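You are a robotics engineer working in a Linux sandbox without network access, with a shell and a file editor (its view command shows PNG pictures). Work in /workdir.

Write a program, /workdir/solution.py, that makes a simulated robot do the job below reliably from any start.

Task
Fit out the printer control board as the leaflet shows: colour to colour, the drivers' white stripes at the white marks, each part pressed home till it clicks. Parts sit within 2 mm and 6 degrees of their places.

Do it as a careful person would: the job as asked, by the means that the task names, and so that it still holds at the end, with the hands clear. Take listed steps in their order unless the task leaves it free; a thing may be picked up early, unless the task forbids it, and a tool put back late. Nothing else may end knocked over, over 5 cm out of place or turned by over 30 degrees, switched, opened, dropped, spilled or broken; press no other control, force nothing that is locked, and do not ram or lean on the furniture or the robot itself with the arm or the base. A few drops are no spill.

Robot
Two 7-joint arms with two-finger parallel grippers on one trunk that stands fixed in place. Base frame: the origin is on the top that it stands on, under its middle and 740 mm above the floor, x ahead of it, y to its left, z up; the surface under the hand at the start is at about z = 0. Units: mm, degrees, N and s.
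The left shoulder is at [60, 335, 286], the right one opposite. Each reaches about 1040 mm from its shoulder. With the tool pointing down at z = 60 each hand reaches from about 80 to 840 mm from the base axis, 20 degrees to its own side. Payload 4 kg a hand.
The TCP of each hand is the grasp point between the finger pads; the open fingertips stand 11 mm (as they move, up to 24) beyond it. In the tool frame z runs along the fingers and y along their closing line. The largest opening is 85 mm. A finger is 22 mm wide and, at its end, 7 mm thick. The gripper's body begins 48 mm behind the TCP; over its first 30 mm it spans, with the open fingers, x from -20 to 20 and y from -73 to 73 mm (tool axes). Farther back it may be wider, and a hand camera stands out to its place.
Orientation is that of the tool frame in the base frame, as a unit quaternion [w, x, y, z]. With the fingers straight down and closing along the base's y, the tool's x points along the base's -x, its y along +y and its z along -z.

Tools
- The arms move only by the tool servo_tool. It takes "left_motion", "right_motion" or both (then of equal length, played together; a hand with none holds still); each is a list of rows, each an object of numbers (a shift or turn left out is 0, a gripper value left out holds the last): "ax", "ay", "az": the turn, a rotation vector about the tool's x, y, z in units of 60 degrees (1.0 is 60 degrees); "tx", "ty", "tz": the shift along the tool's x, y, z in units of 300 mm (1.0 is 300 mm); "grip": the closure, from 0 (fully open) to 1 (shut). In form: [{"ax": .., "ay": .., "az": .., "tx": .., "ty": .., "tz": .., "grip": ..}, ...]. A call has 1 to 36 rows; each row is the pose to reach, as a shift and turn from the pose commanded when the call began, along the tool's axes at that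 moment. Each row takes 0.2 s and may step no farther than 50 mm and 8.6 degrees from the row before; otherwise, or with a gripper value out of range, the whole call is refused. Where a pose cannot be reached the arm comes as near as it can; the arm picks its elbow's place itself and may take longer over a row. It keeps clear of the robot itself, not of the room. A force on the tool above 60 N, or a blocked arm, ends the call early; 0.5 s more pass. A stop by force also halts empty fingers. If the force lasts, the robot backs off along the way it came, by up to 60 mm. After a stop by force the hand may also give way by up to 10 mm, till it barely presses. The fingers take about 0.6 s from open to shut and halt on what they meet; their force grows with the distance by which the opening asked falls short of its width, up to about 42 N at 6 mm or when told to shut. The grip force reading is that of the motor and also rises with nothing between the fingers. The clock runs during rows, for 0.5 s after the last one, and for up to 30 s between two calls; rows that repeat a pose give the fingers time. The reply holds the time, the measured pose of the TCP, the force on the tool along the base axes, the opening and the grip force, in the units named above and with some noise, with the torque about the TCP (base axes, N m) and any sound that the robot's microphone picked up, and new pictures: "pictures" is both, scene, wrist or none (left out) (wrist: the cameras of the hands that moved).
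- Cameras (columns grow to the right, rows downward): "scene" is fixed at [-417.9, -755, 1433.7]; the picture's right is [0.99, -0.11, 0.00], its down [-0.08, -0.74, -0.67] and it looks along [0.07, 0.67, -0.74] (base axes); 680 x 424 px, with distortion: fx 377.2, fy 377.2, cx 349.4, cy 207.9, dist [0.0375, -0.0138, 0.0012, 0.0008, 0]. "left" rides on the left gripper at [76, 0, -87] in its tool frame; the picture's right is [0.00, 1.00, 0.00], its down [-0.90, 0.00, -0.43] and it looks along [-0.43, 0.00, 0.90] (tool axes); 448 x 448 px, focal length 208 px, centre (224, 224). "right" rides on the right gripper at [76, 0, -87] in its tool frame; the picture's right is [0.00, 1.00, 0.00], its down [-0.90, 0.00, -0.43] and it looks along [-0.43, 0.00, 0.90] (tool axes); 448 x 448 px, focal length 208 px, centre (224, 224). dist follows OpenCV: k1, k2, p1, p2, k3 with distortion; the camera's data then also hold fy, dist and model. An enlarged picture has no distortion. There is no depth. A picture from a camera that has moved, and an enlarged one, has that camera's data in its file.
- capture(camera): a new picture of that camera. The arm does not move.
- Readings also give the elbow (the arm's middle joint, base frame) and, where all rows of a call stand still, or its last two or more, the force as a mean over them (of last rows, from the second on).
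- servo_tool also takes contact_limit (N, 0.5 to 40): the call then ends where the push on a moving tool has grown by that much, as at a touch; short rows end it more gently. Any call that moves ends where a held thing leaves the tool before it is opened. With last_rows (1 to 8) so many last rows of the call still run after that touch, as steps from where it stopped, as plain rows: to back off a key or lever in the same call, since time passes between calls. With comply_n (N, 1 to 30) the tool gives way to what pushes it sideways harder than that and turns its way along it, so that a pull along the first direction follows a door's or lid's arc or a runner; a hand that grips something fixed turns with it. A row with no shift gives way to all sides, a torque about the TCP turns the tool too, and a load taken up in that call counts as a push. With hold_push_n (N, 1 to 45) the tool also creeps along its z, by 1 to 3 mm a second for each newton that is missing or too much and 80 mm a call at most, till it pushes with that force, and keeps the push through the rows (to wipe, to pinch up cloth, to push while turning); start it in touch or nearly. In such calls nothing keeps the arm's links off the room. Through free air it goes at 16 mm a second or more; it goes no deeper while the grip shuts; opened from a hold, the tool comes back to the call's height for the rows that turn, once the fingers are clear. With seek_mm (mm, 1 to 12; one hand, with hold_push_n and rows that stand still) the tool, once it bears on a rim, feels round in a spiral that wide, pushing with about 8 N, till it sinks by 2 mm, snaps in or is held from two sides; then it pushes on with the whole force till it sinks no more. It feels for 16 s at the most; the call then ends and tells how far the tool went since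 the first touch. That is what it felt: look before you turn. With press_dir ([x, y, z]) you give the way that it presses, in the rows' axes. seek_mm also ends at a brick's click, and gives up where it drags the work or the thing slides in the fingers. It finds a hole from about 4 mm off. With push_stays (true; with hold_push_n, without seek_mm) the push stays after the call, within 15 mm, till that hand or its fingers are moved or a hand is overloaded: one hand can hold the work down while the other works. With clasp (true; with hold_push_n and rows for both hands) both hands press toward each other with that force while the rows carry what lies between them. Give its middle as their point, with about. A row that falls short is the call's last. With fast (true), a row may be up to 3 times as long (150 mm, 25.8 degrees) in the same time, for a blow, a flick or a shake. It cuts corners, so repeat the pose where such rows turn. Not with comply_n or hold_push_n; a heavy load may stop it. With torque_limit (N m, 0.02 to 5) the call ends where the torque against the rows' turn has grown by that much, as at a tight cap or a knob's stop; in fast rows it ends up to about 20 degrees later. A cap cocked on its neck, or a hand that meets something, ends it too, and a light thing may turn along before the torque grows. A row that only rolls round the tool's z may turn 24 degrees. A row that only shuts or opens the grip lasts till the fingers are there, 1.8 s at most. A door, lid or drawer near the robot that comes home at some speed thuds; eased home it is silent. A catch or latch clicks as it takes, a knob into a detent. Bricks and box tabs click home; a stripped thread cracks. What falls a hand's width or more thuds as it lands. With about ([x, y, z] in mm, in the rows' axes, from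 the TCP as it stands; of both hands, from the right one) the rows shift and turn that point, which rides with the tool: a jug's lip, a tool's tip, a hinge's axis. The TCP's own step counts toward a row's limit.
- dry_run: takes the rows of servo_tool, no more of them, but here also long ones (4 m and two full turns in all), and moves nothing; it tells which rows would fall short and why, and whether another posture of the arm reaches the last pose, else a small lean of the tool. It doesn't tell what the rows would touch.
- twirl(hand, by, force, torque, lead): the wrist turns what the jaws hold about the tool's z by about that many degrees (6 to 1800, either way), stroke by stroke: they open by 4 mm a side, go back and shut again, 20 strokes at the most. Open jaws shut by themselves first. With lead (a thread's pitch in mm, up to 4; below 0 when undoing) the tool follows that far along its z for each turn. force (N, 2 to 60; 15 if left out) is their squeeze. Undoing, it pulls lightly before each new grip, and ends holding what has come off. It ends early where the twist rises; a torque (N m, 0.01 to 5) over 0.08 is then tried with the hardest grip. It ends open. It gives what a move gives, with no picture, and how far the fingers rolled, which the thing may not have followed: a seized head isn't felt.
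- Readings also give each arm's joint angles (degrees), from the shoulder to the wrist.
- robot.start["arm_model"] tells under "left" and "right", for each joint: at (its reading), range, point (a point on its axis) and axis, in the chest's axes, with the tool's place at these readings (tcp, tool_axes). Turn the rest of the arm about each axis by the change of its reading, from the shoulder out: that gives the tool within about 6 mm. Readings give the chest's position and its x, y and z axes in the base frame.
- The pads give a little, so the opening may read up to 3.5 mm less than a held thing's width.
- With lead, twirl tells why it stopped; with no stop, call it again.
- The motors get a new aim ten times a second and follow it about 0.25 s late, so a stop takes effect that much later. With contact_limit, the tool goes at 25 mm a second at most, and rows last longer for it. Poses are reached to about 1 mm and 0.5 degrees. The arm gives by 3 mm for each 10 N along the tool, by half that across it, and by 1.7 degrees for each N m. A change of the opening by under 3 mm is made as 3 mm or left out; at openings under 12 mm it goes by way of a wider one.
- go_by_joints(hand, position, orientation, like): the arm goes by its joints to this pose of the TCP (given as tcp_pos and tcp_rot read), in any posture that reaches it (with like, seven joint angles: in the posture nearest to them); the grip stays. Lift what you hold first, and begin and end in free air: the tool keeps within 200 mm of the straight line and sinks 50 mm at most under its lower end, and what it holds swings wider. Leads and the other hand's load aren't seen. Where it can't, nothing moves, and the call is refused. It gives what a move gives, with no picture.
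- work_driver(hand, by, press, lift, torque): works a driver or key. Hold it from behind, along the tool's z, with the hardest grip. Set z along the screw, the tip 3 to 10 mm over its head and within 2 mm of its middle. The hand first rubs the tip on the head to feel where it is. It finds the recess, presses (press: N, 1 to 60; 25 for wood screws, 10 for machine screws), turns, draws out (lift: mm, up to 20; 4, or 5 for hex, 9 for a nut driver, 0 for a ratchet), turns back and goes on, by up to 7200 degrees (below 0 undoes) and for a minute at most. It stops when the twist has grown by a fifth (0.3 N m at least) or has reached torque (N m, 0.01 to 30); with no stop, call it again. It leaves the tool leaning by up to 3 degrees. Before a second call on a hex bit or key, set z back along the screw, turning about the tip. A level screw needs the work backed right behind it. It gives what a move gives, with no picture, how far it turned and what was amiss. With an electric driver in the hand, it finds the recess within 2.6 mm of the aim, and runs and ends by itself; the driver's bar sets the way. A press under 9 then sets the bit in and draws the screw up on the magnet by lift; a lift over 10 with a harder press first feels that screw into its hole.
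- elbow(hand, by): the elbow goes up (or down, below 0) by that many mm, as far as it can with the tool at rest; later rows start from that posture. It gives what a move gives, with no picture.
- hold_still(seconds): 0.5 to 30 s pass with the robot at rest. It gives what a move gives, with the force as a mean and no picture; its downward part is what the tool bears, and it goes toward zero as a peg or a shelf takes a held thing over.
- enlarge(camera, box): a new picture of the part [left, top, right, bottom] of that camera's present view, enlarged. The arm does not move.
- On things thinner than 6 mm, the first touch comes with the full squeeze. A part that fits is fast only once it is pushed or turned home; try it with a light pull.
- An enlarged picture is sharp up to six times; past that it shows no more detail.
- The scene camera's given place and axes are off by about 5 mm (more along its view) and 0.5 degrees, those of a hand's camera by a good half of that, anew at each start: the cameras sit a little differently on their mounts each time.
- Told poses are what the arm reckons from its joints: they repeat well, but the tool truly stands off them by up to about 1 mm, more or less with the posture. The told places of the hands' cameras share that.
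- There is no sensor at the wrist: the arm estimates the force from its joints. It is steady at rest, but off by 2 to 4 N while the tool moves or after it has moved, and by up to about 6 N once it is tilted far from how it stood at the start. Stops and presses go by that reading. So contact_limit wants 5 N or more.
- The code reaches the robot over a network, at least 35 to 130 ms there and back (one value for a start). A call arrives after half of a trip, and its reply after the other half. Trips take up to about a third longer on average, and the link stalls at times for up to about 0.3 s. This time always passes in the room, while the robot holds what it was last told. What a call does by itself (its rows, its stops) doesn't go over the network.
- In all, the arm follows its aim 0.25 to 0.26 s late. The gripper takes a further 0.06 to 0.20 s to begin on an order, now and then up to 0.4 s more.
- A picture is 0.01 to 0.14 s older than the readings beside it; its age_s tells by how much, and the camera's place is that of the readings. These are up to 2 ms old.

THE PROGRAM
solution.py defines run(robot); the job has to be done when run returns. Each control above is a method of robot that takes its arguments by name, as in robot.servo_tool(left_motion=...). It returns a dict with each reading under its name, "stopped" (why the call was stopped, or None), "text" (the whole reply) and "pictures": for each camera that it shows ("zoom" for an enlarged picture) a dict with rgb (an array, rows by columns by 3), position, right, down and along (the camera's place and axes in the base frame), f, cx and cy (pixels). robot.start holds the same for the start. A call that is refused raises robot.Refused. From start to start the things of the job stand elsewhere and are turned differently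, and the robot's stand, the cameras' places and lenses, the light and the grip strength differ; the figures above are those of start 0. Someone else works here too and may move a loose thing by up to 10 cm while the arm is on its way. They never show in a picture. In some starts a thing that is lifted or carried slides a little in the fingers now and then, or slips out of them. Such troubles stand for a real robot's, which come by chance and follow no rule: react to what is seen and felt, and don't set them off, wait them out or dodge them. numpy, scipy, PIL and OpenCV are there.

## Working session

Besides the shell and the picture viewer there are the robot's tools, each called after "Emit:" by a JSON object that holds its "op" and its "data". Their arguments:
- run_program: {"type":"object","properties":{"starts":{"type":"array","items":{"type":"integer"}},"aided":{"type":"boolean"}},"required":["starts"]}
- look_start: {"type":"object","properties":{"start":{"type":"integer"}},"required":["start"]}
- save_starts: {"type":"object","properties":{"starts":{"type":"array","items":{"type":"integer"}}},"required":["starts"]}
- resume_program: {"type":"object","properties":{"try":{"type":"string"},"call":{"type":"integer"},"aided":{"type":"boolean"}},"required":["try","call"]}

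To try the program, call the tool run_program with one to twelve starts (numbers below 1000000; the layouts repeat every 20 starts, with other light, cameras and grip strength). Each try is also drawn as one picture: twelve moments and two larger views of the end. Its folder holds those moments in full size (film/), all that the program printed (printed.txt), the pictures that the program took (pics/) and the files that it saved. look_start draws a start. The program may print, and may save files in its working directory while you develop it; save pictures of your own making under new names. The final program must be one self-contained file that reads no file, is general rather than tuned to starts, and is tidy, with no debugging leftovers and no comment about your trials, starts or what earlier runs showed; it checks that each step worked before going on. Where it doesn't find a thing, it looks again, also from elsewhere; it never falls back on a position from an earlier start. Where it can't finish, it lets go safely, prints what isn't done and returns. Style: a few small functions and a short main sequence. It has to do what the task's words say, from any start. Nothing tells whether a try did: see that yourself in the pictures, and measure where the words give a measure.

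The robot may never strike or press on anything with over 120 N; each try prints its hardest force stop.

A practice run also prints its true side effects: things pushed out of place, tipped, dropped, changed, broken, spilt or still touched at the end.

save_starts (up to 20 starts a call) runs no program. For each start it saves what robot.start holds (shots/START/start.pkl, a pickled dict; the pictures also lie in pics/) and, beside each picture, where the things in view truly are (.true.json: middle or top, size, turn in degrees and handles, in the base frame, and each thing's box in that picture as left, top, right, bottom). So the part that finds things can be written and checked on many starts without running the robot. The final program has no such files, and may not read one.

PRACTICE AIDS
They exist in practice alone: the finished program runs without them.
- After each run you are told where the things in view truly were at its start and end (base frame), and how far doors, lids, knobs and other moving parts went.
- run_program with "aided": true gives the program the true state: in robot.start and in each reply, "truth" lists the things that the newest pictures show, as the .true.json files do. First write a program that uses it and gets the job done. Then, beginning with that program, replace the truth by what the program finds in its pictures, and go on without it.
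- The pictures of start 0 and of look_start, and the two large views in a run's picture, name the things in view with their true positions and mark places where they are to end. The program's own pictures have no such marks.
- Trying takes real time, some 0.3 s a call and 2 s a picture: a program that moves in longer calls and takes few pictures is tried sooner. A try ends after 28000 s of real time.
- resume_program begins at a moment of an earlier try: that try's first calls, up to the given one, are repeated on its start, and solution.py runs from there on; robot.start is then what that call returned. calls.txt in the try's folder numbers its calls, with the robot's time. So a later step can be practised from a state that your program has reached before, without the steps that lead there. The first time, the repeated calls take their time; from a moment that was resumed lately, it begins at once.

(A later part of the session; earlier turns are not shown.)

```bash
cd /workdir && sed -n '/== orange terminal/,/== radio/p' runs/030_start87/log.txt | cut -c1-200; cat src/b_shapes.py
```

```text
== orange terminal block t 1161.4 real 1672
 plan left  REST  cost 3.88 axis 0 open+10 touch 1 start [ 207. -426.   36. -108.    0.  -35.] goal [ 346. -101.   32.  180.    0.   55.] 8s
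  swing right [-70. 250. 450. 180.] True [ 12.  21.  -6. 131.   4.  28.  78.]
  swing left [-79. 480. 260. 311.] True [  6.  -8.  -0.  87.   0. 100.   1.]
  locate 063_loc_orange_terminal_block [ 0.2  0.   1.2  0.  -0.9  0. ] match 0.64 like 0.80 twin 0.73
        TRUE [0.2 0.7 0.5] yaw 161 tilt 90/90
  tray [ 0.9 -1.1  0.1]
  lower -1.0 [ 0.3 -0. ] 
  picked w 15.2 of 15.2
  lower 0.7 [-0.7 -0.6] stop
 plan left  final cost 0.09 axis 0 open+10 touch 0 start [ 368. -101.   41.    0.    0.    0.] goal [ 306. -246.   48.   99.    0.    0.] 0s
  locate 064_loc_orange_terminal_block [-0.4 -1.6  0.   0.   0.   0. ] match 0.71 like 0.82 twin 0.75
        TRUE [0.1 0.4 0. ] yaw 90 tilt 0/0
  lower -0.4 [0.  0.3] 
  picked w 15.2 of 15.2
    STOPPED stopped in row 16 (left hand): the held thing left the tool; the commanded pose is now the measured one t 1239.7
PLAY FAILED left [ 306.46 -246.47  100.62   99.43   -0.      0.     -0.  ] [ 306.2  -246.2   100.9    99.24    0.16   -0.01    0.  ] [  86.7   59.9   49.6   61.1  137.   -75.8 -142.3] [ 1.3 -2.5 -1.3]
SETBACK the left arm was stopped on its way t 1239.7
SETBACK the orange terminal block slipped out t 1239.7
  board  True [ 0.8  0.4 -0.1 -0.2] match 0.66
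  locate 065_loc_orange_terminal_block [ 0.3  0.   0.   0.   0.  -0.4] match 0.26 like 0.29 twin 0.28
        TRUE [2.4 0.2 0. ] yaw -171 tilt 15/0
SETBACK the orange terminal block is not in its place t 1241.6
  swing left [ -7. 250. 450. 180.] True [  87.   60.   49.   62.  137.  -75. -142.]
  swing right [ 26. 330. 260. 227.] True [-66.  -8.   4.  87.   0. 100.  -0.]
      try orange terminal block [ 310. -245.   38.] 0.60
identify 66 [(array([ 306., -247.,   12.]), [2, 2])] 2s missing []
    found orange terminal block [ 309.6 -245.5   29. ] up [ 0.11 -0.01  0.99] yaw -168
 plan right final cost 0.51 axis 1 open+10 touch 0 start [ 314. -245.   51. -168.   -1.  -11.] goal [ 307. -247.   47. -171.    0.   -5.] 0s
  locate 067_loc_orange_terminal_block [ 0.4  0.5  0.  -0.3  0.  -2.5] match 0.51 like 0.61 twin 0.61
        TRUE [-1.3 -0.9  0. ] yaw -171 tilt 15/7
  lower -0.1 [0.3 0.1] 
  STANDS True 068_stands board [0.72 0.34 0.33] points 508
  picked w 13.2 of 13.0
  held [-0.2  0.  -0.1] [ 0.1 -0.4 -0.1] match 0.23 w 13.2
        TRUE [-1.6  0.6 -0.1] yaw -170 tilt 9/1
  board 069_aim True [-0.9 -0.5  0.1  0.2] match 0.79
  lower -0.1 [ 0.5 -0.3] 
  held [1.2 0.1 4. ] [ 0.3  2.9 -0.1] match 0.37 w 12.8
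        TRUE [-3.3 -0.1 -4.8] yaw -170 tilt 9/3
  board 070_aim True [-0.3  0.2  0.   0. ] match 0.71
  push 11 from 2.6 [0. 1. 2.] to 2.5 [-0. -0. 14.]  w 12.8
  push 28 from 2.5 [-0. -0. 14.] to 2.4 [-0. -1. 30.]  w 12.8
  board  True [0.5 0.2 0.  0. ] match 0.72
  locate 071_loc_orange_terminal_block [-2.2  0.3  0.   0.   0.   0.8] match 0.36 like 0.38 twin 0.38
        TRUE [-0.7 -0.3  1.5] yaw -171 tilt 28/0
  way round 072_way_orange_terminal_block False 0.38 0.38
  lower 1.1 [ 0.2 -0.1] stop
  push 53 from 6.6 [-1.  0.  4.] to 5.8 [-3. -1. 54.]  w 0.0
  board  True [-0.1 -0.3  0.1  0. ] match 0.66
  locate 073_loc_orange_terminal_block [-0.3  0.3  0.   0.   0.   0.1] match 0.17 like 0.29 twin 0.29
        TRUE [ 2.1 -0.3 -1.9] yaw -171 tilt 26/0
SETBACK the orange terminal block is not in its place t 1334.2
      try orange terminal block [ 313. -244.   38.] 0.49
      try orange terminal block [ 313. -244.   38.] 0.61
identify 74 [(array([ 307., -246.,   12.]), [2, 2])] 15s missing []
    found orange terminal block [ 309. -246.   29.] up [-0.44  0.05  0.89] yaw 10
 plan left  final cost 0.93 axis 1 open+10 touch 0 start [ 313. -247.   53. -171.   -3.   -6.] goal [ 313. -245.   48.    9.    0.   20.] 1s
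  swing right [-70. 250. 450. 180.] True [ 35.   3. -17. 133.  28.  50.  64.]
  swing left [-67. 480. 260. 256.] True [ 10.  -8.   3.  87.   1. 100.   0.]
  locate 075_loc_orange_terminal_block [-0.5 -0.4 -0.2  0.3  0.  -0.7] match 0.60 like 0.65 twin 0.65
        TRUE [ 0.6 -0.4  0. ] yaw -171 tilt 26/27
  lower -0.1 [ 0.2 -0.3] 
  STANDS True 076_stands board [0.69 0.36 0.31] points 537
  picked w 13.2 of 13.0
  held [-0.2  0.  -0.1] [0.  0.6 0. ] match 0.38 w 13.2
        TRUE [-0.4  0.5  0.5] yaw 10 tilt 1/1
  board 077_aim True [ 0.6  1.3  0.2 -0.2] match 0.81
  lower 0.2 [-0.2 -0.5] 
  held [0. 0. 0.] [ 0.  -0.1  0. ] match 0.49 w 13.2
        TRUE [-0.2  0.4  0.5] yaw 9 tilt 1/0
  board 078_aim True [ 0.  -0.3  0.   0.1] match 0.74
  push 11 from 2.4 [-1.  0.  2.] to 2.1 [-0.  2. 12.]  w 12.8
    HEARD snap t 1416.3
  push 28 from 2.2 [-0.  2. 12.] to 1.0 [-3.  3. 20.] clicked w 12.8
  board  True [-0.2  0.2 -0.1  0. ] match 0.81
  way round 079_way_orange_terminal_block False 0.26 0.26
== purple radio module t 1424.0 real 1955
 plan right final cost 1.90 axis 1 open+10 touch 1 start [ 299. -559.   35.  124.    0.  -20.] goal [ 221. -262.   43. -171.    0.  -20.] 0s
  swing left [ -7. 250. 450. 180.] True [ 53.  59. -34.  59.  31.  70.  87.]
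  swing right [-43. 330. 260. 167.] True [-69.  -8.   2.  87.   0. 100.   0.]
  locate 080_loc_purple_radio_module [ 1.5 -0.9  0.   0.   0.  -0.8] match 0.72 like 0.80 twin 0.80
        TRUE [-0.6  0.   0.1] yaw 123 tilt 0/0
  tray [-1.   0.6  0. ]
  lower -1.3 [-0.2  0.1] 
  picked w 24.0 of 24.0
  held [0. 0. 0.] [ 0.  -0.4  0. ] match 0.66 w 24.0
        TRUE [-0.1  0.6 -0.5] yaw -171 tilt 1/0
  board 081_aim True [-0.3 -1.1  0.   0.1] match 0.85
  lower -0.4 [-0.  -0.2] 
  held [0. 0. 0.] [ 0.  -0.2 -0.1] match 0.63 w 24.0
        TRUE [ 0.2  0.4 -0.3] yaw -171 tilt 1/0
  board 082_aim True [ 0.  -0.1 -0.3  0. ] match 0.72
  push 11 from 5.5 [ 0. -0.  1.] to 5.4 [-0.  0. 13.]  w 24.0
    HEARD snap t 1469.0
  push 28 from 5.5 [-0.  0. 13.] to 0.3 [-2.  0. 14.] clicked w 24.0
  board  True [0.  0.1 0.4 0. ] match 0.69
== teal fan bridge t 1476.1 real 2011
 plan right final cost 0.23 axis 1 open+10 touch 0 start [ 384. -574.   33.   89.    0.  -10.] goal [ 292. -308.   66. -171.    0.  -10.] 0s
  locate 083_loc_teal_fan_bridge [-0.4 -0.3  0.   0.   0.  -0.8] match 0.66 like 0.68 twin 0.68
        TRUE [-0.4  0.2  0. ] yaw 88 tilt 0/0
  tray [-0.2  0.1  0. ]
  lower 0.3 [0.2 0.1] 
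  picked w 44.0 of 44.0
  held [0.1 0.  0. ] [ 0.  -0.3  0.1] match 0.51 w 44.0
        TRUE [ 0.5  0.5 -0.1] yaw -171 tilt 1/0
  board 084_aim True [ 0.   0.1 -0.3  0. ] match 0.74
  lower -0.1 [-0.  -0.1] 
  held [0.1 0.  0. ] [0.1 0.1 0. ] match 0.56 w 44.0
        TRUE [-0.6  0.4 -0.5] yaw -170 tilt 0/0
  board 085_aim True [-0.1  0.   0.   0. ] match 0.80
  push 11 from 1.1 [ 0. -0.  1.] to 0.9 [-1.  0. 13.]  w 44.0
    HEARD snap t 1510.5
  push 28 from 0.9 [-1.  0. 13.] to -0.1 [-2. -1. 23.] clicked w 44.0
  board  True [ 0.  -0.2  0.2  0. ] match 0.84
  swing right [-70. 250. 450. 180.] True [-19.  18. -29. 142.  22.  23. -20.]
elbow left [ -12.  -38.  433.    6.   -8.  -44.   24.  -51.  -91. -158.] [352. 345. 703. 104.  70.  57. 118. 176. 100. 142.]
elbow right [  22. -719.  359.  -81.   -8.  -96.   76.  -58.   12. -146.] [436.  18. 707.  82.  81.  48. 144.  70. 102. 170.]
END t 1522.6 real 2068
spent {'servo_tool': (690, 1191), 'go_by_joints': (22, 85), 'dry_run': (238, 165), 'enlarge': (125, 56), 'capture': (23, 13)} cpu 356 rss 247

# ---------------------------------------------------------------- shapes of the things

UP = np.array([0, 0, 1.0])


class Shape:
    """A body as boxes, with points along the edges that a camera can see of it."""

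    def __init__(self, spacing=0.8):
        self.spacing = spacing
        self.boxes = np.zeros((0, 2, 3))
        self.edges = np.zeros((0, 13))  # point, tangent, the two faces' normals, rounding
        self.skins = []  # corners, normal (of a flat patch), whether it has the part's colour

    def line(self, a, b, n1, n2, radius=0.0):
        length = np.linalg.norm(b - a)
        count = int(np.clip(round(length / self.spacing) - 1, 1, 40))
        s = (np.arange(count)[:, None] + 1) / (count + 1)
        rest = np.r_[(b - a) / length, n1, n2, radius]
        self.edges = np.vstack([self.edges, np.c_[a + s * (b - a), np.tile(rest, (count, 1))]])

    def box(self, x, y, z, size, coloured=False, radius=0.0, edges="all"):
        """A box with its middle at x, y, from z upward; edges: 'all', 'upper', 'top' or None."""
        half = np.array(size, float) / 2
        mid = np.array([x, y, z + half[2]])
        self.boxes = np.concatenate([self.boxes, [[mid - half, mid + half]]])
        if coloured is not None:
            self.skins.append((corners(self.boxes[-1:]), None, coloured))
        E = np.eye(3)
        for (i, j, k), sj, sk in itertools.product(((0, 1, 2), (1, 2, 0), (2, 0, 1)), (-1, 1), (-1, 1)):
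            n1, n2 = sj * E[j], sk * E[k]
            if edges and (n1 + n2)[2] >= {"all": -1, "upper": 0, "top": 1}[edges]:
                at = mid + (n1 + n2) * (half - radius)
                self.line(at - E[i] * (half - radius), at + E[i] * (half - radius), n1, n2, radius)

    def patch(self, mid, size, normal=UP, coloured=False):
        """A rectangle of another colour on a face."""
        mid, normal = np.array(mid, float), np.array(normal, float)
        u, v = (np.eye(3)[i] * size[k] / 2 for k, i in enumerate(np.flatnonzero(normal == 0)))
        ring = [mid - u - v, mid + u - v, mid + u + v, mid - u + v]
        self.skins.append((np.array(ring), normal, coloured))
        for a, b in zip(ring, ring[1:] + ring[:1]):
            self.line(a, b, normal, normal)

    def circle(self, x, y, z, r):
        """A disc of another colour on a top face."""
        a = np.linspace(0, 2 * np.pi, int(2 * np.pi * r / self.spacing), endpoint=False)
        out, up = np.c_[np.cos(a), np.sin(a), 0 * a], np.tile(UP, (len(a), 1))
        self.skins.append((out * r + [x, y, z], UP, False))
        self.edges = np.vstack([self.edges, np.c_[out * r + [x, y, z], np.cross(up, out), up, up, 0 * a]])


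def corners(boxes):
    return boxes[:, list(itertools.product((0, 1), repeat=3)), np.arange(3)].reshape(-1, 3)


def driver_shape(colour):
    s = Shape()
    for x in (-6.35, 6.35):
        s.box(x, 0, 6, (2.54, 20.32, 2.5))
        for i in range(8):
            s.box(x, (i - 3.5) * 2.54, 0, (0.8, 0.8, 6), coloured=None)
    s.box(0, 0, 8.5, (15.24, 20.32, 1.6), True, 0.1)
    s.patch((0, 8.45, 10.12), (14.6, 3))
    s.patch((0, -2, 10.12), (8.1, 8.1), coloured=colour == "yellow")  # the gold pad
    return s


def heatsink_shape():
    s = Shape(1.0)
    s.box(0, 0, 0, (13, 13, 2), None)
    for x, y in itertools.product((-5.5, -1.83, 1.83, 5.5), repeat=2):
        s.box(x, y, 2, (2, 2, 10), None, edges="upper" if max(abs(x), abs(y)) > 5 else "top")
    s.skins.append((corners(np.array([[(-6.3, -6.3, 0), (6.3, 6.3, 11.5)]])), None, True))
    return s


def fuse_shape():
    s = Shape(0.6)
    for y in (-4.65, 4.65):
        s.box(0, y, 0, (0.8, 5.2, 6.5))
    s.box(0, 0, 6.5, (5, 19, 12.5), True, 0.5)
    return s


def block_shape(poles):
    s = Shape()
    s.box(0, 0, 0, (5.08 * poles, 7, 8.5), True, 0.6)
    s.box(0, 0, 8, (5.08 * poles, 13, 12), True, 0.4)
    for x in (np.arange(poles) - (poles - 1) / 2) * 5.08:
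        s.circle(x, 0, 20.2, 1.9)
        s.patch((x, -6.7, 14), (3.2, 4), (0, -1, 0))
    return s


def radio_shape():
    s = Shape()
    s.box(0, 0, 0, (10, 3, 6.5), edges=None)
    s.box(0, 0, 6.5, (12, 6, 2.5), edges=None)
    s.box(0, 0, 9, (18, 24, 1.6), True, 0.2)
    s.box(0, 0, 10.6, (15, 16, 3.2), False, 0.3, "upper")
    return s


def fan_shape():
    s = Shape(1.5)
    s.box(0, 0, 0, (88, 44, 12), True)
    for side in (-1, 1):
        s.patch((side * 22, 0, 12.02), (39, 39))
        s.patch((side * 22, 0, -0.02), (39, 39), -UP)
        s.box(side * 53, 0, 0, (18, 14, 5), True, edges="top")
        s.box(side * 70, 0, 0, (12.5, 12.5, 7.9), None, edges=None)
        s.circle(side * 70, 0, 8, 8.7)
        ring = s.skins.pop()[0]
        s.skins.append((np.vstack([ring, ring * [1, 1, 0]]), None, True))
        s.circle(side * 70, 0, 8.02, 3.9)
    return s


PCB, RIM, HOLDER = 14.6, 23.05, 16.5
DRIVER_PLACES = {"red": -42, "green": -14, "blue": 14, "yellow": 42}
SOCKETS = [(colour, x + d, 28, (4.7, 22.9), (2.7, 20.9)) for colour, x in DRIVER_PLACES.items() for d in (-6.35, 6.35)] + [
    ("green", -64, -30, (25, 11.7), (22.5, 9.15)), ("orange", -28, -30, (19.9, 11.7), (17.4, 9.15)),
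    ("red", 4, -30, (6.9, 20.7), (3.1, 16.9)), ("blue", 30, -30, (6.9, 20.7), (3.1, 16.9)),
    (None, 64, -30, (14.3, 7.3), (12.1, 5.1))]


def board_shape():
    s = Shape(2.0)
    s.box(0, 0, 0, (220, 150, 8), None, edges=None)
    s.box(0, 0, 8, (170, 110, PCB - 8), None, edges="top")
    for colour, x, y, outer, mouth in SOCKETS:
        s.box(x, y, PCB, (*outer, RIM - PCB), colour, edges="upper")
        s.patch((x, y, RIM), mouth, coloured=colour)
    for x in DRIVER_PLACES.values():
        s.patch((x, 43.5, PCB), (16.1, 3.1))
        s.box(x, 7, PCB, (5, 5, 6.3), None, edges=None)
        s.circle(x, 7, 21, 2.65)
    for side in (-1, 1):
        s.box(side * 70, 28, PCB, (13, 13, 25.8), None, edges=None)
        s.box(side * 70, 28, 40.6, (6.5, 6.5, 9.9), None, edges=None)
        s.circle(side * 70, 28, 40.55, 6.6)
        s.circle(side * 70, 28, 50.55, 2.5)
        s.circle(side * 80, 50, 16.5, 2.5)
        s.circle(side * 80, -50, 16.5, 2.5)
    s.box(-72, -4, PCB, (12, 12, 6.9), None, edges="upper")
    s.box(79, -4, PCB, (12, 9, 3.25), None, edges="top")
    s.box(0, -7, PCB, (14, 14, 1.3), None, edges="top")
    return s


def tray_shape(holders, slotted=False):
    """A wooden parts board with its black holders."""
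    s = Shape(2.0)
    s.box(0, 0, 0, (170, 220, 8))
    for x, y, size in holders:
        s.box(x, y, 8, (*size, HOLDER - 8))
        if slotted:
            s.patch((x, y, HOLDER), np.subtract(size, 3.8))
    return s


BOARD = board_shape()
FUSE_HOLDERS = [(60, -70), (20, -70)]
TRAYS = [tray_shape([(x, y, (8, 17)) for x in (-40, 40) for y in (-75, -25)]),
         tray_shape([(x, y, (8.1, 22)) for x, y in FUSE_HOLDERS]
                    + [(-45, -75, (27.5, 14.2)), (-45, -20, (22.4, 14.2)), (40, -18, (17.2, 10.2))], True)]
SIDES = [(0, 0, 0), (180, 0, 0), (90, 0, 0), (-90, 0, 0), (0, 90, 0), (0, -90, 0)]


class Part:
    """A part: its shape, its seat on the board, and where it is believed to be."""

    def __init__(self, colour, kind, shape, seat, travel, body, axes, turns, rests, tipping=()):
        self.name, self.colour, self.kind, self.shape = f"{colour} {kind}", colour, kind, shape
        self.seat = pose(seat)
        self.travel = travel  # from the mouth of its socket to home
        self.body = np.array([(-body[0] / 2, -body[1] / 2, body[2]), (body[0] / 2, body[1] / 2, body[3])])  # where it is gripped
        self.axes = axes  # along which the fingers may close on it, the better first
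        self.turns = [pose(turn=(0, 0, a)) for a in range(0, 360, 360 // turns)]  # turns that leave it the same
        self.rests = [pose(turn=turn) for turn in rests]  # the ways it can lie
        self.layings = self.rests[kind == "fuse":] + [pose(turn=turn) for turn in tipping]  # the ways it can be laid down
        half_turn = pose(turn=(180, 0, 0) if kind == "fuse" else (0, 0, 180))
        self.twin = pose(self.body.mean(0)) @ half_turn @ pose(-self.body.mean(0))  # the turn in which it looks most alike
        points = corners(shape.boxes)
        self.middle = (points.min(0) + points.max(0)) / 2
        self.radius = np.linalg.norm(points - self.middle, axis=1).max()
        self.top = points[:, 2].max()
        self.T, self.last_seen = None, None  # its pose while it lies loose; where to look for it first
        self.inserted = self.done = False
        self.proud = 0  # how high it stands over home
        self.presses = self.stuck = self.vain_searches = 0  # how often it was pressed, could not be taken, could not be found
        self.doubtful = False  # it may lie askew, so it is to be laid down and looked at afresh
        self.failures = []  # arms and tool poses with which it could not be handled

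    def centre(self):
        return apply(self.T, self.middle)

    def lose(self, near):
        self.T, self.last_seen, self.inserted, self.doubtful = None, np.r_[near[:2], 12], False, False

    def unseat(self, T):
        self.T, self.inserted, self.doubtful = T, False, True

    def failures_like(self, arm, T):
        """How often this arm has failed at the part with the tool turned about as in these poses."""
        return sum((other is arm) * ((P[:3, :3] * T[..., :3, :3]).sum((-1, -2)) > 2.8) for other, P in self.failures)


def leaflet_parts():
    """The parts in the order of the leaflet's steps."""
    drivers = [Part(c, "driver", driver_shape(c), (x, 28, RIM - 6), 6, (15.24, 20.32, 6, 10.1), (1, 0), 1, SIDES)
               for c, x in DRIVER_PLACES.items()]
    heatsinks = [Part(c, "heatsink", heatsink_shape(), (x, 27, RIM + 4.1), 0, (13, 13, 0, 12), (1, 0), 4, SIDES[:3])
                 for c, x in DRIVER_PLACES.items()]
    fuses = [Part(c, "fuse", fuse_shape(), (x, -30, RIM - 6.5), 6.5, (5, 19, 6.5, 19), (1, 0), 2, SIDES[:3] + SIDES[4:5])
             for c, x in (("red", 4), ("blue", 30))]
    blocks = [Part(c, "terminal block", block_shape(poles), (x, -30, RIM - 8), 8, (5.08 * poles, 13, 8, 20), (0, 1), 1, SIDES)
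              for c, x, poles in (("green", -64, 4), ("orange", -28, 3))]
    radio = Part("purple", "radio module", radio_shape(), (64, -30, RIM - 6.5), 6.5, (18, 24, 9, 10.6), (1, 0), 2,
                 SIDES[:2] + [(41, 0, 0), (0, 66, 0)], [(78, 0, 0), (0, 78, 0)])
    fan = Part("teal", "fan bridge", fan_shape(), (0, 28, 40.6), 10, (88, 44, 0, 12), (1,), 2, SIDES[:1])
    return drivers + heatsinks + fuses + blocks + [radio, fan]
```

```bash
cd /workdir && ls dev pics | head -120; ls runs/030_start87 | sed -n 1,200p | grep -i "orange\|07[0-9]_\|06[0-9]_"; cat src/d_find.py
```

```text
dev:
case.py
crop.py
dbg.py
dbg2.py
dbg3.py
dbg4.py
ed.py
edge0.py
exp1.py
exp2.py
exp3.py
exp4.py
exp5.py
exp6.py
geo_board.py
geo_parts.py
lib0.py
load.py
m.png
m2.png
m3.png
m_a0.png
m_a1.png
m_b0.png
m_b1.png
mkcase.py
mm.py
mont.py
o0.png
o1.png
o2.png
o3.png
o_drv0.png
o_drv1.png
o_drv2.png
o_drv3.png
o_fan0.png
o_fan1.png
o_fan10.png
o_fan11.png
o_fan12.png
o_fan13.png
o_fan14.png
o_fan2.png
o_fan3.png
o_fan4.png
o_fan5.png
o_fan6.png
o_fan7.png
o_fan8.png
o_fan9.png
o_fuse0.png
o_fuse1.png
o_fuse2.png
o_gtb0.png
o_gtb1.png
o_gtb2.png
o_hs0.png
o_hs1.png
o_hs2.png
o_hs3.png
o_hs4.png
o_otb0.png
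o_otb1.png
o_otb2.png
o_otb3.png
o_radio0.png
o_radio1.png
o_radio2.png
o_radio3.png
o_radio4.png
pm.py
probe2.py
pushes.py
rect.py
sum.py
t1.py
t_again.py
t_blk.py
t_blk2.py
t_chain.py
t_fan.py
t_find.py
t_forget.py
t_grasp.py
t_held.py
t_hold.py
t_hung.py
t_leaf.py
t_leaf2.py
t_look.py
t_marg.py
t_mask.py
t_moved.py
t_plan.py
t_rec.py
t_room.py
t_scene.py
t_slide.py
t_slide2.py
t_slide3.py
t_spot.py
t_tray.py
t_up.py
t_up2.py
t_verify.py
top.py
tr.py

pics:
060_aim.jpg
060_aim.pkl
061_aim.jpg
061_aim.pkl
062_way_green_terminal_block.jpg
062_way_green_terminal_block.pkl
063_loc_orange_terminal_block.jpg
063_loc_orange_terminal_block.pkl
064_loc_orange_terminal_block.jpg
064_loc_orange_terminal_block.pkl
065_loc_orange_terminal_block.jpg
065_loc_orange_terminal_block.pkl
066_look.pkl
067_loc_orange_terminal_block.jpg
067_loc_orange_terminal_block.pkl
068_stands.jpg
068_stands.pkl
069_aim.jpg
069_aim.pkl
070_aim.jpg
070_aim.pkl
071_loc_orange_terminal_block.jpg
071_loc_orange_terminal_block.pkl
072_way_orange_terminal_block.jpg
072_way_orange_terminal_block.pkl
073_loc_orange_terminal_block.jpg
073_loc_orange_terminal_block.pkl
074_look.pkl
075_loc_orange_terminal_block.jpg
075_loc_orange_terminal_block.pkl
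076_stands.jpg
076_stands.pkl
077_aim.jpg
077_aim.pkl
078_aim.jpg
078_aim.pkl
079_way_orange_terminal_block.jpg
079_way_orange_terminal_block.pkl


# ---------------------------------------------------------------- finding things in pictures

def spot_board(view):
    """A rough pose of the control board from the pattern of its coloured sockets, and how well that matches."""
    centre, half, step = view.T[:2, 3], 500, 2.5
    maps = {colour: np.minimum(cv2.GaussianBlur(view.from_above(view.mask(colour), centre, half, step, RIM), (0, 0), 1.5), 0.4)
            for colour in ("red", "green", "blue", "yellow", "orange")}
    best = (0, None)
    for yaw in range(0, 360, 3):
        total = 0
        for colour, x, y, _, mouth in SOCKETS[:-1]:
            for at in {(x, y - mouth[1] / 2), (x, y + mouth[1] / 2)}:
                dx, dy, _ = np.round(apply(pose(turn=(0, 0, yaw)), (*at, 0)) / step).astype(int)
                total = total + maps[colour][40 + dx:dx - 40, 40 + dy:dy - 40] / (0.4 * 24)
        i, j = np.unravel_index(np.argmax(total), total.shape)
        if total[i, j] > best[0]:
            best = (total[i, j], pose((*(centre - half + step * np.array([i + 40, j + 40])), 0), (0, 0, yaw)))
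    return best


def mosaic(views, images, centre, half, step, z):
    """The mean of the images, laid on the level z."""
    clear = [view.from_above(view.clear, centre, half, step, z) for view in views]
    total = sum(c * view.from_above(image, centre, half, step, z) for c, view, image in zip(clear, views, images))
    return total / np.maximum(sum(clear), 1)


def spot_trays(views, centre):
    """The wooden rectangles that the views show, and a measure of how well a tray's holders suit one of them."""
    half, step = 560, 2.5
    wood = mosaic(views, [view.mask("wood") for view in views], centre, half, step, 8).astype(np.float32)
    grid = np.insert(np.mgrid[-64:65, -64:65].transpose(1, 2, 0) * step, 2, 0, axis=2)
    scores, yaws, found = 0 * wood, 0 * wood, []
    for yaw in range(0, 180, 2):
        beyond = (np.abs(grid @ pose(turn=(0, 0, yaw))[:3, :2]) - (85, 110)).max(2)
        inner, border = beyond < 0, np.abs(beyond - 6) < 6
        score = cv2.filter2D(wood, -1, inner / inner.sum() - 0.3 * border / border.sum(), borderType=cv2.BORDER_CONSTANT)
        scores, yaws = np.maximum(scores, score), np.where(score > scores, yaw, yaws)
    while len(found) < 2 and scores.max() > 0.45:
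        i, j = np.unravel_index(np.argmax(scores), scores.shape)
        scores[max(i - 60, 0):i + 60, max(j - 60, 0):j + 60] = 0
        T = pose((*(centre[:2] - half + step * np.array([i, j])), 0), (0, 0, yaws[i, j]))
        found.append(fit(tray_shape([]), T, views, (5, 5, 0.1, 0.05, 0.05, 3), reaches=(4, 3, 2)))

    def holders_seen(shape, T):
        steps = np.array([(0, 0, 0), (1, 0, 0), (-1, 0, 0), (0, 1, 0), (0, -1, 0)])
        points = apply(T, shape.boxes[1:].mean(1)[:, None] + steps * (np.ptp(shape.boxes[1:], axis=1)[:, None] / 2 + 12))
        seen = sample(wood, (points[..., 1::-1] - centre[1::-1] + half) / step)
        return np.maximum(np.sort(seen[:, 1:])[:, 1] - seen[:, 0], 0).mean()

    return found, holders_seen


def tell_trays(rectangles, holders_seen):
    """Which rectangle is which tray, and which way round."""
    choices = [[max(((shape, T @ pose(turn=(0, 0, a))) for a in (0, 180)), key=lambda c: holders_seen(*c))
                for shape, T in zip(shapes, rectangles)] for shapes in (TRAYS, TRAYS[::-1])]
    return max(choices, key=lambda trays: sum(holders_seen(*tray) for tray in trays))


def meet(eyes, rays):
    """The point nearest to the rays from these eyes."""
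    across = np.eye(3) - rays[..., None] * rays[..., None, :]
    return np.linalg.solve(across.sum(-3) + 1e-9 * np.eye(3), (across @ eyes[..., None]).sum(-3))[..., 0]


def spot_leaflet(views, board):
    """The slanted leaflet behind the board as a body, from the print that several views show of it; None if it is not seen."""
    sift, marks, points = cv2.SIFT_create(contrastThreshold=0.02), [], [np.zeros((0, 3))]
    for view in views:
        keys, looks = sift.detectAndCompute(cv2.cvtColor(view.rgb, cv2.COLOR_RGB2GRAY), view.clear.astype(np.uint8))
        if len(keys) > 1:
            marks.append((view.T[:3, 3], view.ray(cv2.KeyPoint_convert(keys)), looks))
    for (a, rays_a, looks_a), (b, rays_b, looks_b) in itertools.combinations(marks, 2):
        pairs = np.array([(rays_a[m.queryIdx], rays_b[m.trainIdx]) for m in cv2.BFMatcher(crossCheck=True).match(looks_a, looks_b)])
        normal, p = np.cross(pairs[:, 0], pairs[:, 1]), meet(np.array([a, b]), pairs)
        points.append(p[(np.abs(unit(normal) @ (b - a)) < 2) & (np.linalg.norm(normal, axis=1) > 0.15) & (np.abs(p[:, 2] - 150) < 120)])
    points, best = np.vstack(points), []
    for yaw in range(360 if len(points) else 0):
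        T = pose(turn=(0, 0, yaw)) @ pose(turn=(54, 0, 0))
        local = points @ T[:3, :3]
        near = (np.abs(local[:, 2] - local[:, 2, None]) < 4) & (local[:, 2] < min(0, board @ T[:3, 2]) - 60)
        if near.sum(1).max() > len(best):
            best, slant = local[near[np.argmax(near.sum(1))]], T
    if len(best) < 30:
        return None
    (low, _, _), (_, _, face), (high, _, _) = np.percentile(best, [5, 50, 95], axis=0)
    foot = -face / np.tan(np.radians(54))
    return np.array([[(min(low, high - 420), foot, face - 30), (max(high, low + 420), foot + 335, face + 14)]]), slant


class Glimpse:
    """The small piece of a view in which a part may lie; the mask holds its colour, and which pixels count."""

    def __init__(self, view, mask, point, radius):
        self.view, self.scale = view, 16 * view.pixel_size(point) / radius
        self.origin = view.project(point) - 32 / self.scale
        uv = np.mgrid[:64, :64][::-1].transpose(1, 2, 0) / self.scale + self.origin
        self.colour, self.counts = cv2.split(sample(cv2.GaussianBlur(mask, (0, 0), 0.35 / self.scale), uv, cv2.BORDER_CONSTANT))

    def overlap(self, shape, T):
        """How well the shape's colour covers that of the picture, for each shift (none at 10, 10)."""
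        body = self.view.paint(shape, T, self.origin + 9.67 / self.scale, 3 * self.scale, (132, 132))
        body = cv2.resize(body.astype(np.float32), (44, 44), interpolation=cv2.INTER_AREA)
        both, around, painted = (cv2.matchTemplate(image, pattern, cv2.TM_CCORR) for image, pattern in (
            (self.colour, body), (self.colour ** 2, cv2.dilate(np.ceil(body), np.ones((9, 9)))), (self.counts, body ** 2)))
        return both / (np.maximum(painted, 0.3 * (body ** 2).sum()) + around - both + 1)


def silhouettes(part, point, views, masks, turns):
    """(overlap, pose) for each turn of a part, shifted to where it covers its colour best; the best first."""
    glimpses = [Glimpse(view, mask, point, part.radius) for view, mask in zip(views, masks)]
    eyes, tried = np.array([view.T[:3, 3] for view in views]), []
    for R in turns:
        T = pose(point) @ R @ pose(-part.middle)
        peaks = [cv2.minMaxLoc(g.overlap(part.shape, T))[1::2] for g in glimpses]
        rays = np.array([g.view.ray(g.origin + (np.array(at) + 22) / g.scale) for g, (_, at) in zip(glimpses, peaks)])
        tried.append((np.mean([value for value, _ in peaks]), shifted(T, meet(eyes, rays) - point)))
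    return sorted(tried, key=lambda t: -t[0] - 0.03 * (t[1][2, 2] > 0.95))


def recognise(part, point, views, masks, turns, floors):
    """A score from 0 to 1 and the best pose of a part near this point among the given turns, not sunk into the floors."""
    tried = silhouettes(part, point, views, masks, turns)
    for _ in range(2):
        if np.linalg.norm(apply(tried[0][1], part.middle) - point) > 10:
            point = apply(tried[0][1], part.middle)
            tried = max(tried, silhouettes(part, point, views, masks, turns), key=lambda poses: poses[0][0])
    starts = []
    for value, T in tried:
        if value > max(0.35, tried[0][0] - 0.12) and len(starts) < 8 and all(
                gap(T @ turn, other)[1] > 25 for other in starts for turn in part.turns):
            starts.append(T)

    def refined(T, reaches):
        T = fit(part.shape, T, views, (3, 3, 3, 6, 6, 12), reaches=reaches)
        sunk = max(0, -2 - clearance(part.shape.boxes, T, floors)[0])
        return likeness(part, T, views, masks) + 0.02 * (T[2, 2] > 0.95) - 0.03 * sunk, T

    fits = sorted(((*refined(T, (7, 5, 3, 2, 2)), T) for T in starts), key=lambda found: -found[0])
    again = [refined(by_edges(part, T, views), (3, 2, 2)) for score, _, T in fits[:3] if score > 0.4]
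    return max([found[:2] for found in fits] + again, key=lambda found: found[0], default=(0, None))


def by_edges(part, T, views):
    """The pose shifted and turned about the vertical to where the edges in each view put the part."""
    seen = [search(part.shape, T, view, 3 + part.radius / 20, np.arange(-2, 3) * 35 / part.radius) for view in views]
    eyes, middle = np.array([view.T[:3, 3] for view in views]), apply(T, part.middle)
    found = meet(eyes, unit(np.array([apply(S, part.middle) for S in seen]) - eyes))
    return nudged(T, np.r_[found - middle, np.mean([turn_of(S @ inv(T)) for S in seen], axis=0)], middle)


def likeness(part, T, views, masks):
    """From 0 to 1, how well colour and edges agree with the part at this pose."""
    cover = [Glimpse(view, mask, apply(T, part.middle), part.radius).overlap(part.shape, T)[10, 10] for view, mask in zip(views, masks)]
    return (np.mean(cover) + edge_match(part.shape, T, views) + edges_explained(part.shape, T, views)) / 3


def resting_turns(part):
    return [pose(turn=(0, 0, yaw)) @ rest for rest in part.rests for yaw in np.arange(0, 360, min(12, 250 / part.radius))]


def any_turns(part):
    turns = [pose(turn=turn) for turn in Rotation.random(2000 // len(part.turns), random_state=0).as_rotvec(degrees=True)]
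    return resting_turns(part) + [R for R in turns if len(part.rests) > 1 or R[2, 2] > 0.5]


def colour_spots(stations, centre, half, size):
    """Places where each station (a list of views with their masks) sees a blob, the strongest first."""
    step, levels = 2.0, (6, 14, 22, 30, 38)

    def seen(station, z):
        layer = np.max([view.from_above(mask, centre, half, step, z) for view, mask in station], axis=0)
        return cv2.GaussianBlur(layer, (0, 0), size / 3 / step)

    blobs = np.array([np.sqrt(np.prod([seen(station, z) for station in stations], axis=0)) for z in levels])
    spots, (x, y) = [], np.mgrid[-half:half:step, -half:half:step]
    while len(spots) < 6 and blobs.max() > 0.12:
        k, i, j = np.unravel_index(np.argmax(blobs), blobs.shape)
        spots.append(np.array([centre[0] + x[i, j], centre[1] + y[i, j], levels[k]]))
        blobs[:, np.hypot(x - x[i, j], y - y[i, j]) < 1.4 * size] = 0
    return spots
```

```bash
cd /workdir && cat src/c_vision.py; cat src/a_geom.py
```

```text
# ---------------------------------------------------------------- pictures

# hue range and least saturation, once the table is made grey
COLOURS = {"red": (-18, 9, 0.25), "orange": (10, 27, 0.58), "wood": (22, 42, 0.25), "yellow": (41, 66, 0.35),
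           "green": (78, 150, 0.2), "teal": (161, 195, 0.28), "blue": (200, 238, 0.25), "purple": (246, 300, 0.2)}


def table_white(rgb):
    """The colour of the grey table: the commonest pale colour in a wide picture."""
    pixels = cv2.blur(np.asarray(rgb, np.float32), (5, 5))[::3, ::3].reshape(-1, 3)
    pixels = pixels[(pixels.min(1) > 50) & (pixels.min(1) > 0.65 * pixels.max(1))]
    tint = pixels / pixels.mean(1, keepdims=True)
    white = np.median(tint, axis=0)
    for width in (0.08, 0.04, 0.03):
        white = np.average(tint, axis=0, weights=np.exp(-((tint - white) ** 2).sum(1) / width ** 2) + 1e-9)
    return white


def hidden(points, eye, boxes, slack=0.1):
    """Which points do the boxes hide from the eye (all in the boxes' frame)?"""
    ray = eye - points
    ray = np.where(np.abs(ray) < 1e-6, 1e-6, ray)[:, None]
    a, b = (boxes[:, 0] + slack - points[:, None]) / ray, (boxes[:, 1] - slack - points[:, None]) / ray
    near, far = np.minimum(a, b).max(2), np.maximum(a, b).min(2)
    return ((near < far) & (far > 0) & (near < 1)).any(1)


class View:
    """A picture with its camera's pose T; the screens (hand, leaflet) and the blockers are bodies in the way."""

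    def __init__(self, picture, T, white, screens):
        self.rgb, self.T, self.white = np.asarray(picture["rgb"]), T, white
        self.screens, self.blockers = screens, []
        self.f, self.c = picture["f"], np.array([picture["cx"], picture["cy"]]) - 0.5

    @property
    @functools.lru_cache(maxsize=6)
    def soft(self):
        return cv2.GaussianBlur(self.rgb.astype(np.float32), (0, 0), 0.8)

    def project(self, points):
        p = (points - self.T[:3, 3]) @ self.T[:3, :3]
        return self.c + self.f * p[..., :2] / np.maximum(p[..., 2:], 1)

    def ray(self, uv):
        return unit(np.insert((np.asarray(uv) - self.c) / self.f, 2, 1, axis=-1) @ self.T[:3, :3].T)

    def on_plane(self, uv, z):
        ray = self.ray(uv)
        return self.T[:3, 3] + ray * (z - self.T[2, 3]) / np.minimum(ray[..., 2:], -0.05)

    def pixel_size(self, point):
        return (point - self.T[:3, 3]) @ self.T[:3, 2] / self.f

    def inside(self, uv, margin=0):
        return ((uv >= margin) & (uv <= np.array(self.rgb.shape[1::-1]) - 1 - margin)).all(-1)

    def shows(self, points):
        return self.inside(self.project(points), 4) & self.unhidden(points, self.screens + self.blockers, 0.1)

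    def unhidden(self, points, bodies, slack):
        return ~np.any([hidden(apply(inv(B), points), apply(inv(B), self.T[:3, 3]), boxes, slack) for boxes, B in bodies], axis=0)

    def mask(self, colour):
        """From 0 to 1, how surely each pixel has this colour."""
        low, high, saturation = COLOURS[colour]
        hue, sat, value = cv2.split(cv2.cvtColor(self.soft / self.white.astype(np.float32), cv2.COLOR_RGB2HSV))
        within = (high - low) / 2 - np.abs(wrap(hue - (low + high) / 2))
        strength = sat * value - (24 if colour == "wood" else 12)
        return np.clip(np.minimum.reduce([within / 4, (sat - saturation) / 0.12, strength / 6]) + 0.5, 0, 1)

    def clear(self):
        """1 where no screen is in the way."""
        v, u = np.mgrid[4:self.rgb.shape[0]:8, 4:self.rgb.shape[1]:8]
        free = self.unhidden(self.on_plane(np.c_[u.ravel(), v.ravel()], 0), self.screens, -4)
        return cv2.resize(free.reshape(u.shape).astype(np.float32), self.rgb.shape[1::-1], interpolation=cv2.INTER_NEAREST)

    def ridges(self):
        """The pixels that lie on edges, and their weights."""
        gx, gy = (cv2.Sobel(self.soft, -1, *d) / 4 for d in ((1, 0), (0, 1)))
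        v, u = np.nonzero(cv2.Canny((4 * gx).astype(np.int16), (4 * gy).astype(np.int16), 12, 24, L2gradient=True))
        return np.c_[u, v], np.clip((np.hypot(gx[v, u], gy[v, u]).max(1) - 3) / 8, 0, 1)

    def from_above(self, image, centre, half, step, z):
        """The image laid on the level z: rows run along the base's x, columns along its y."""
        x, y = np.mgrid[-half:half:step, -half:half:step]
        return sample(image, self.project(np.stack([x + centre[0], y + centre[1], 0 * x + z], -1)), cv2.BORDER_CONSTANT)

    def outline(self, shape, T):
        """The edge points of a shape that show in this view: body points, pixels, normals in the picture."""
        eye = apply(inv(T), self.T[:3, 3])
        core, tangent, n1, n2, radius = np.split(shape.edges, [3, 6, 9, 12], axis=1)
        ray = unit(eye - core)
        f1, f2 = (ray * n1).sum(1), (ray * n2).sum(1)
        side = unit(np.cross(ray, tangent))
        side *= np.sign((side * (n1 + n2)).sum(1))[:, None]
        points = core + radius * np.where((np.minimum(f1, f2) > 0)[:, None], unit(n1 + n2), side)
        keep = np.flatnonzero((np.maximum(f1, f2) > 0.05) & self.shows(apply(T, points)))
        keep = keep[~hidden((core + radius * (n1 + n2))[keep], eye, shape.boxes)]
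        uv = self.project(apply(T, points[keep]))
        along = self.project(apply(T, points[keep] + 0.1 * tangent[keep])) - uv
        return points[keep], uv, unit(along)[:, ::-1] * [1, -1]

    def find_edges(self, uv, normal, reach):
        """For each edge point, how far along its normal the picture has an edge, and a weight."""
        if not len(uv):
            return np.zeros(0), np.zeros(0)
        s = np.arange(-2 * reach - 3, 2 * reach + 4) / 2
        line = uv[:, None] + s[:, None] * normal[:, None]
        along = normal[:, None, ::-1] * [1.2, -1.2]
        colour = sum(sample(self.soft, line + k * along) for k in (-1, 0, 1)) / 3
        step, s = np.linalg.norm(colour[:, 2:] - colour[:, :-2], axis=2), s[2:-2]
        peak = (step[:, 1:-1] >= step[:, :-2]) & (step[:, 1:-1] >= step[:, 2:])
        k = np.argmax(peak * np.sqrt(step[:, 1:-1]) * np.exp(-0.5 * (s / reach) ** 2), axis=1)
        a, b, c = (step[np.arange(len(k)), k + d] for d in range(3))
        offset = s[k] + np.clip(0.25 * (a - c) / np.minimum(a - 2 * b + c, -1e-3), -0.25, 0.25)
        return offset, peak.any(1) * np.clip((b - 2) / 6, 0, 1)

    def paint(self, shape, T, origin=0, scale=1, size=None, colour=True):
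        """Where a shape would show this colour (True: a part's own; "any": any at all)."""
        canvas = np.zeros(size or self.rgb.shape[:2], np.uint8)
        eye = apply(inv(T), self.T[:3, 3])
        layers = [(np.abs(eye[2] - ring[:, 2].mean()) if normal is None else -1, i) for i, (ring, normal, _) in enumerate(shape.skins)
                  if normal is None or (eye - ring[0]) @ normal > 0]
        for _, i in sorted(layers, reverse=True):
            ring, _, paint = shape.skins[i]
            uv = np.round((self.project(apply(T, ring)) - origin) * scale * 16).astype(np.int32)
            cv2.fillConvexPoly(canvas, cv2.convexHull(uv), int(colour in ("any", paint)), cv2.LINE_8, 4)
        return canvas


def sample(image, uv, border=cv2.BORDER_REPLICATE):
    uv = uv.astype(np.float32)
    return cv2.remap(image, uv[..., 0], uv[..., 1], cv2.INTER_LINEAR, borderMode=border)


def nudged(T, x, pivot, axes=np.eye(3)):
    """The pose T, shifted by x[:3] and turned by x[3:] about the pivot, along the given axes."""
    return pose(pivot + axes @ x[:3], axes @ x[3:]) @ pose(-pivot) @ T


def fit(shape, T, views, spread, prior=None, axes=np.eye(3), reaches=(5, 3, 2, 2)):
    """Refine a pose by the shape's edges; spread tells how far it may lie from the prior (3 shifts, 3 turns)."""
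    prior = T if prior is None else prior
    middle = shape.edges[:, :3].mean(0)
    pivot = apply(prior, middle)
    x = np.r_[axes.T @ (apply(T, middle) - pivot), axes.T @ turn_of(T @ inv(prior))]
    for reach in reaches:
        found = []
        for view in views:
            points, uv, normal = view.outline(shape, nudged(prior, x, pivot, axes))
            offset, weight = view.find_edges(uv, normal, reach)
            found.append((view, points, uv + offset[:, None] * normal, normal, weight))

        def misses(x):
            T = nudged(prior, x, pivot, axes)
            return np.concatenate([((view.project(apply(T, p)) - uv) * n).sum(1) for view, p, uv, n, _ in found])

        slope = np.stack([misses(x + 0.01 * e) - misses(x) for e in np.eye(6)], 1) / 0.01
        stiffness = np.diag(4 / np.square(spread, dtype=float))
        for _ in range(4):
            miss = misses(x)
            weight = np.concatenate([f[4] for f in found]) / (1 + (miss / (0.3 * reach)) ** 2) ** 2
            x = x - np.linalg.solve(slope.T * weight @ slope + stiffness, slope.T @ (weight * miss) + stiffness @ x)
    return nudged(prior, x, pivot, axes)


def edge_match(shape, T, views):
    """The share of the shape's visible edge points that lie on edges of the pictures."""
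    hits = []
    for view in views:
        offset, weight = view.find_edges(*view.outline(shape, T)[1:], 3)
        hits.append(weight * np.exp(-0.5 * (offset / 0.8) ** 2))
    hits = np.concatenate(hits)
    return hits.sum() / (len(hits) + 5)


def edges_explained(shape, T, views):
    """The share of the pictures' edges within the shape's outline that the shape accounts for."""
    hits = total = 0
    for view in views:
        uv, weight = view.ridges
        within = cv2.dilate(view.paint(shape, T, colour="any"), np.ones((5, 5)))[uv[:, 1], uv[:, 0]] * view.clear[uv[:, 1], uv[:, 0]]
        _, at, normal = view.outline(shape, T)
        if len(at):
            distance, nearest = KDTree(at).query(uv[within > 0])
            off = np.abs(((uv[within > 0] - at[nearest]) * normal[nearest]).sum(1))
            hits += weight[within > 0] @ ((off < 1.8) & (distance < 2 + shape.spacing / view.pixel_size(T[:3, 3])))
        total += weight @ within
    return hits / (total + 5)


def search(shape, T, view, span, turns=(0,), axis=UP, depths=(0,)):
    """The pose whose edges match best: within span mm across the view, among the turns about the axis and the depths."""
    visible = view.outline(shape, T)[0]
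    if not len(visible):
        return T
    pivot = apply(T, visible.mean(0))
    size = view.pixel_size(pivot)
    gx, gy = (cv2.Sobel(view.soft, -1, *d) / 4 for d in ((1, 0), (0, 1)))
    pad = int(span / size) + 2
    maps = (np.linalg.norm(gx * np.cos(a) + gy * np.sin(a), axis=2) for a in np.arange(12, dtype=np.float32) * np.pi / 12)
    maps = [cv2.GaussianBlur(np.pad(np.sqrt(np.minimum(m, 50)), pad + 1), (0, 0), 0.8) for m in maps]
    stride, best = 1 + pad // 25, (0, T)
    for turn, depth in itertools.product(turns, depths):
        tried = nudged(T, np.r_[depth * unit(pivot - view.T[:3, 3]), axis * turn], pivot)
        _, uv, normal = view.outline(shape, tried)
        every = slice(None, None, 1 + len(uv) // 500)
        ways = np.round(np.arctan2(normal[every, 1], normal[every, 0]) * 12 / np.pi).astype(int) % 12
        score = sum(maps[way][v + 1:v + 2 * pad + 2:stride, u + 1:u + 2 * pad + 2:stride]
                    for way, (u, v) in zip(ways, np.round(uv[every]).astype(int))) / (len(ways) + 5)
        if np.max(score) > best[0]:
            _, value, _, peak = cv2.minMaxLoc(score)
            best = (value, shifted(tried, view.T[:3, :2] @ (np.array(peak) * stride - pad) * size))
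    return best[1]
"""Fit out the printer control board: drivers, heatsinks, fuses, terminal blocks, radio module, fan bridge.

The hands' cameras find the board, the trays and the parts by matching their shapes. Each part is taken (and, if it
lies badly, laid down and taken anew), aimed by a picture, pushed in till it clicks, and looked at in its place.
"""
import contextlib
import functools
import itertools
import re

import cv2
import numpy as np
from scipy.optimize import least_squares
from scipy.spatial import KDTree
from scipy.spatial.transform import Rotation


# ---------------------------------------------------------------- poses (4 x 4 matrices, mm and degrees)

def pose(at=(0, 0, 0), turn=(0, 0, 0)):
    """A pose from a place and a rotation vector."""
    T = np.eye(4)
    T[:3, :3] = cv2.Rodrigues(np.radians(np.array(turn, float)))[0]
    T[:3, 3] = at
    return T


def turn_of(T):
    return Rotation.from_matrix(T[:3, :3]).as_rotvec(degrees=True)


def inv(T):
    out = np.eye(4)
    out[:3, :3] = T[:3, :3].T
    out[:3, 3] = -T[:3, :3].T @ T[:3, 3]
    return out


def apply(T, points):
    return np.asarray(points, float) @ T[:3, :3].T + T[:3, 3]


def shifted(T, by):
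    return pose(by) @ T


def gap(A, B):
    """Distance and angle between two poses."""
    return np.linalg.norm(A[:3, 3] - B[:3, 3]), np.linalg.norm(turn_of(inv(A) @ B))


def wrap(angle):
    return (angle + 180) % 360 - 180


def unit(v):
    return v / np.maximum(np.linalg.norm(v, axis=-1, keepdims=True), 1e-9)
```

```bash
cd /workdir && python3 - <<'EOF'
import cv2, numpy as np, glob
d='runs/030_start87/'
names=['062_way_green_terminal_block','065_loc_orange_terminal_block','067_loc_orange_terminal_block','071_loc_orange_terminal_block','075_loc_orange_terminal_block','077_aim','078_aim','079_way_orange_terminal_block']
ims=[]
for n in names:
    im=cv2.resize(cv2.imread(d+n+'.jpg'),(480,480)); cv2.putText(im,n[:14],(5,20),0,.6,(255,255,255),2); ims.append(im)
cv2.imwrite('dev/m.png',np.vstack([np.hstack(ims[:4]),np.hstack(ims[4:])]))
EOF
ls runs/00*_start*/ | head -60; grep -l -i leaflet dev/*.py
```

```text
runs/002_start1/:
pics

runs/003_start1/:
calls.txt
film
film.png
leaf.json
leaf.png
leaf0.json
leaf0.png
leaf1.json
leaf1.png
leaf2.json
leaf2.png
leaf3.json
leaf3.png
leaf4.json
leaf4.png
pics
printed.txt
solution.py

runs/004_start1/:
bfuse0.json
bfuse0.png
bfuse1.json
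bfuse1.png
board.json
board.png
board0.json
board0.png
board1.json
board1.png
board2.json
board2.png
board3.json
board3.png
board4.json
board4.png
board5.json
board5.png
calls.txt
drv0.json
drv0.png
fan0.json
fan0.png
fan1.json
fan1.png
fanend0.json
fanend0.png
fanend1.json
fanend1.png
film
film.png
fuse0.json
fuse0.png
fuse1.json
fuse1.png
gtb0.json
dev/crop.py
dev/dbg2.py
dev/exp3.py
dev/t_blk2.py
dev/t_chain.py
dev/t_find.py
dev/t_grasp.py
dev/t_held.py
dev/t_leaf.py
dev/t_leaf2.py
dev/t_marg.py
dev/t_room.py
dev/t_scene.py
dev/t_slide.py
dev/t_up.py
dev/tr.py
```

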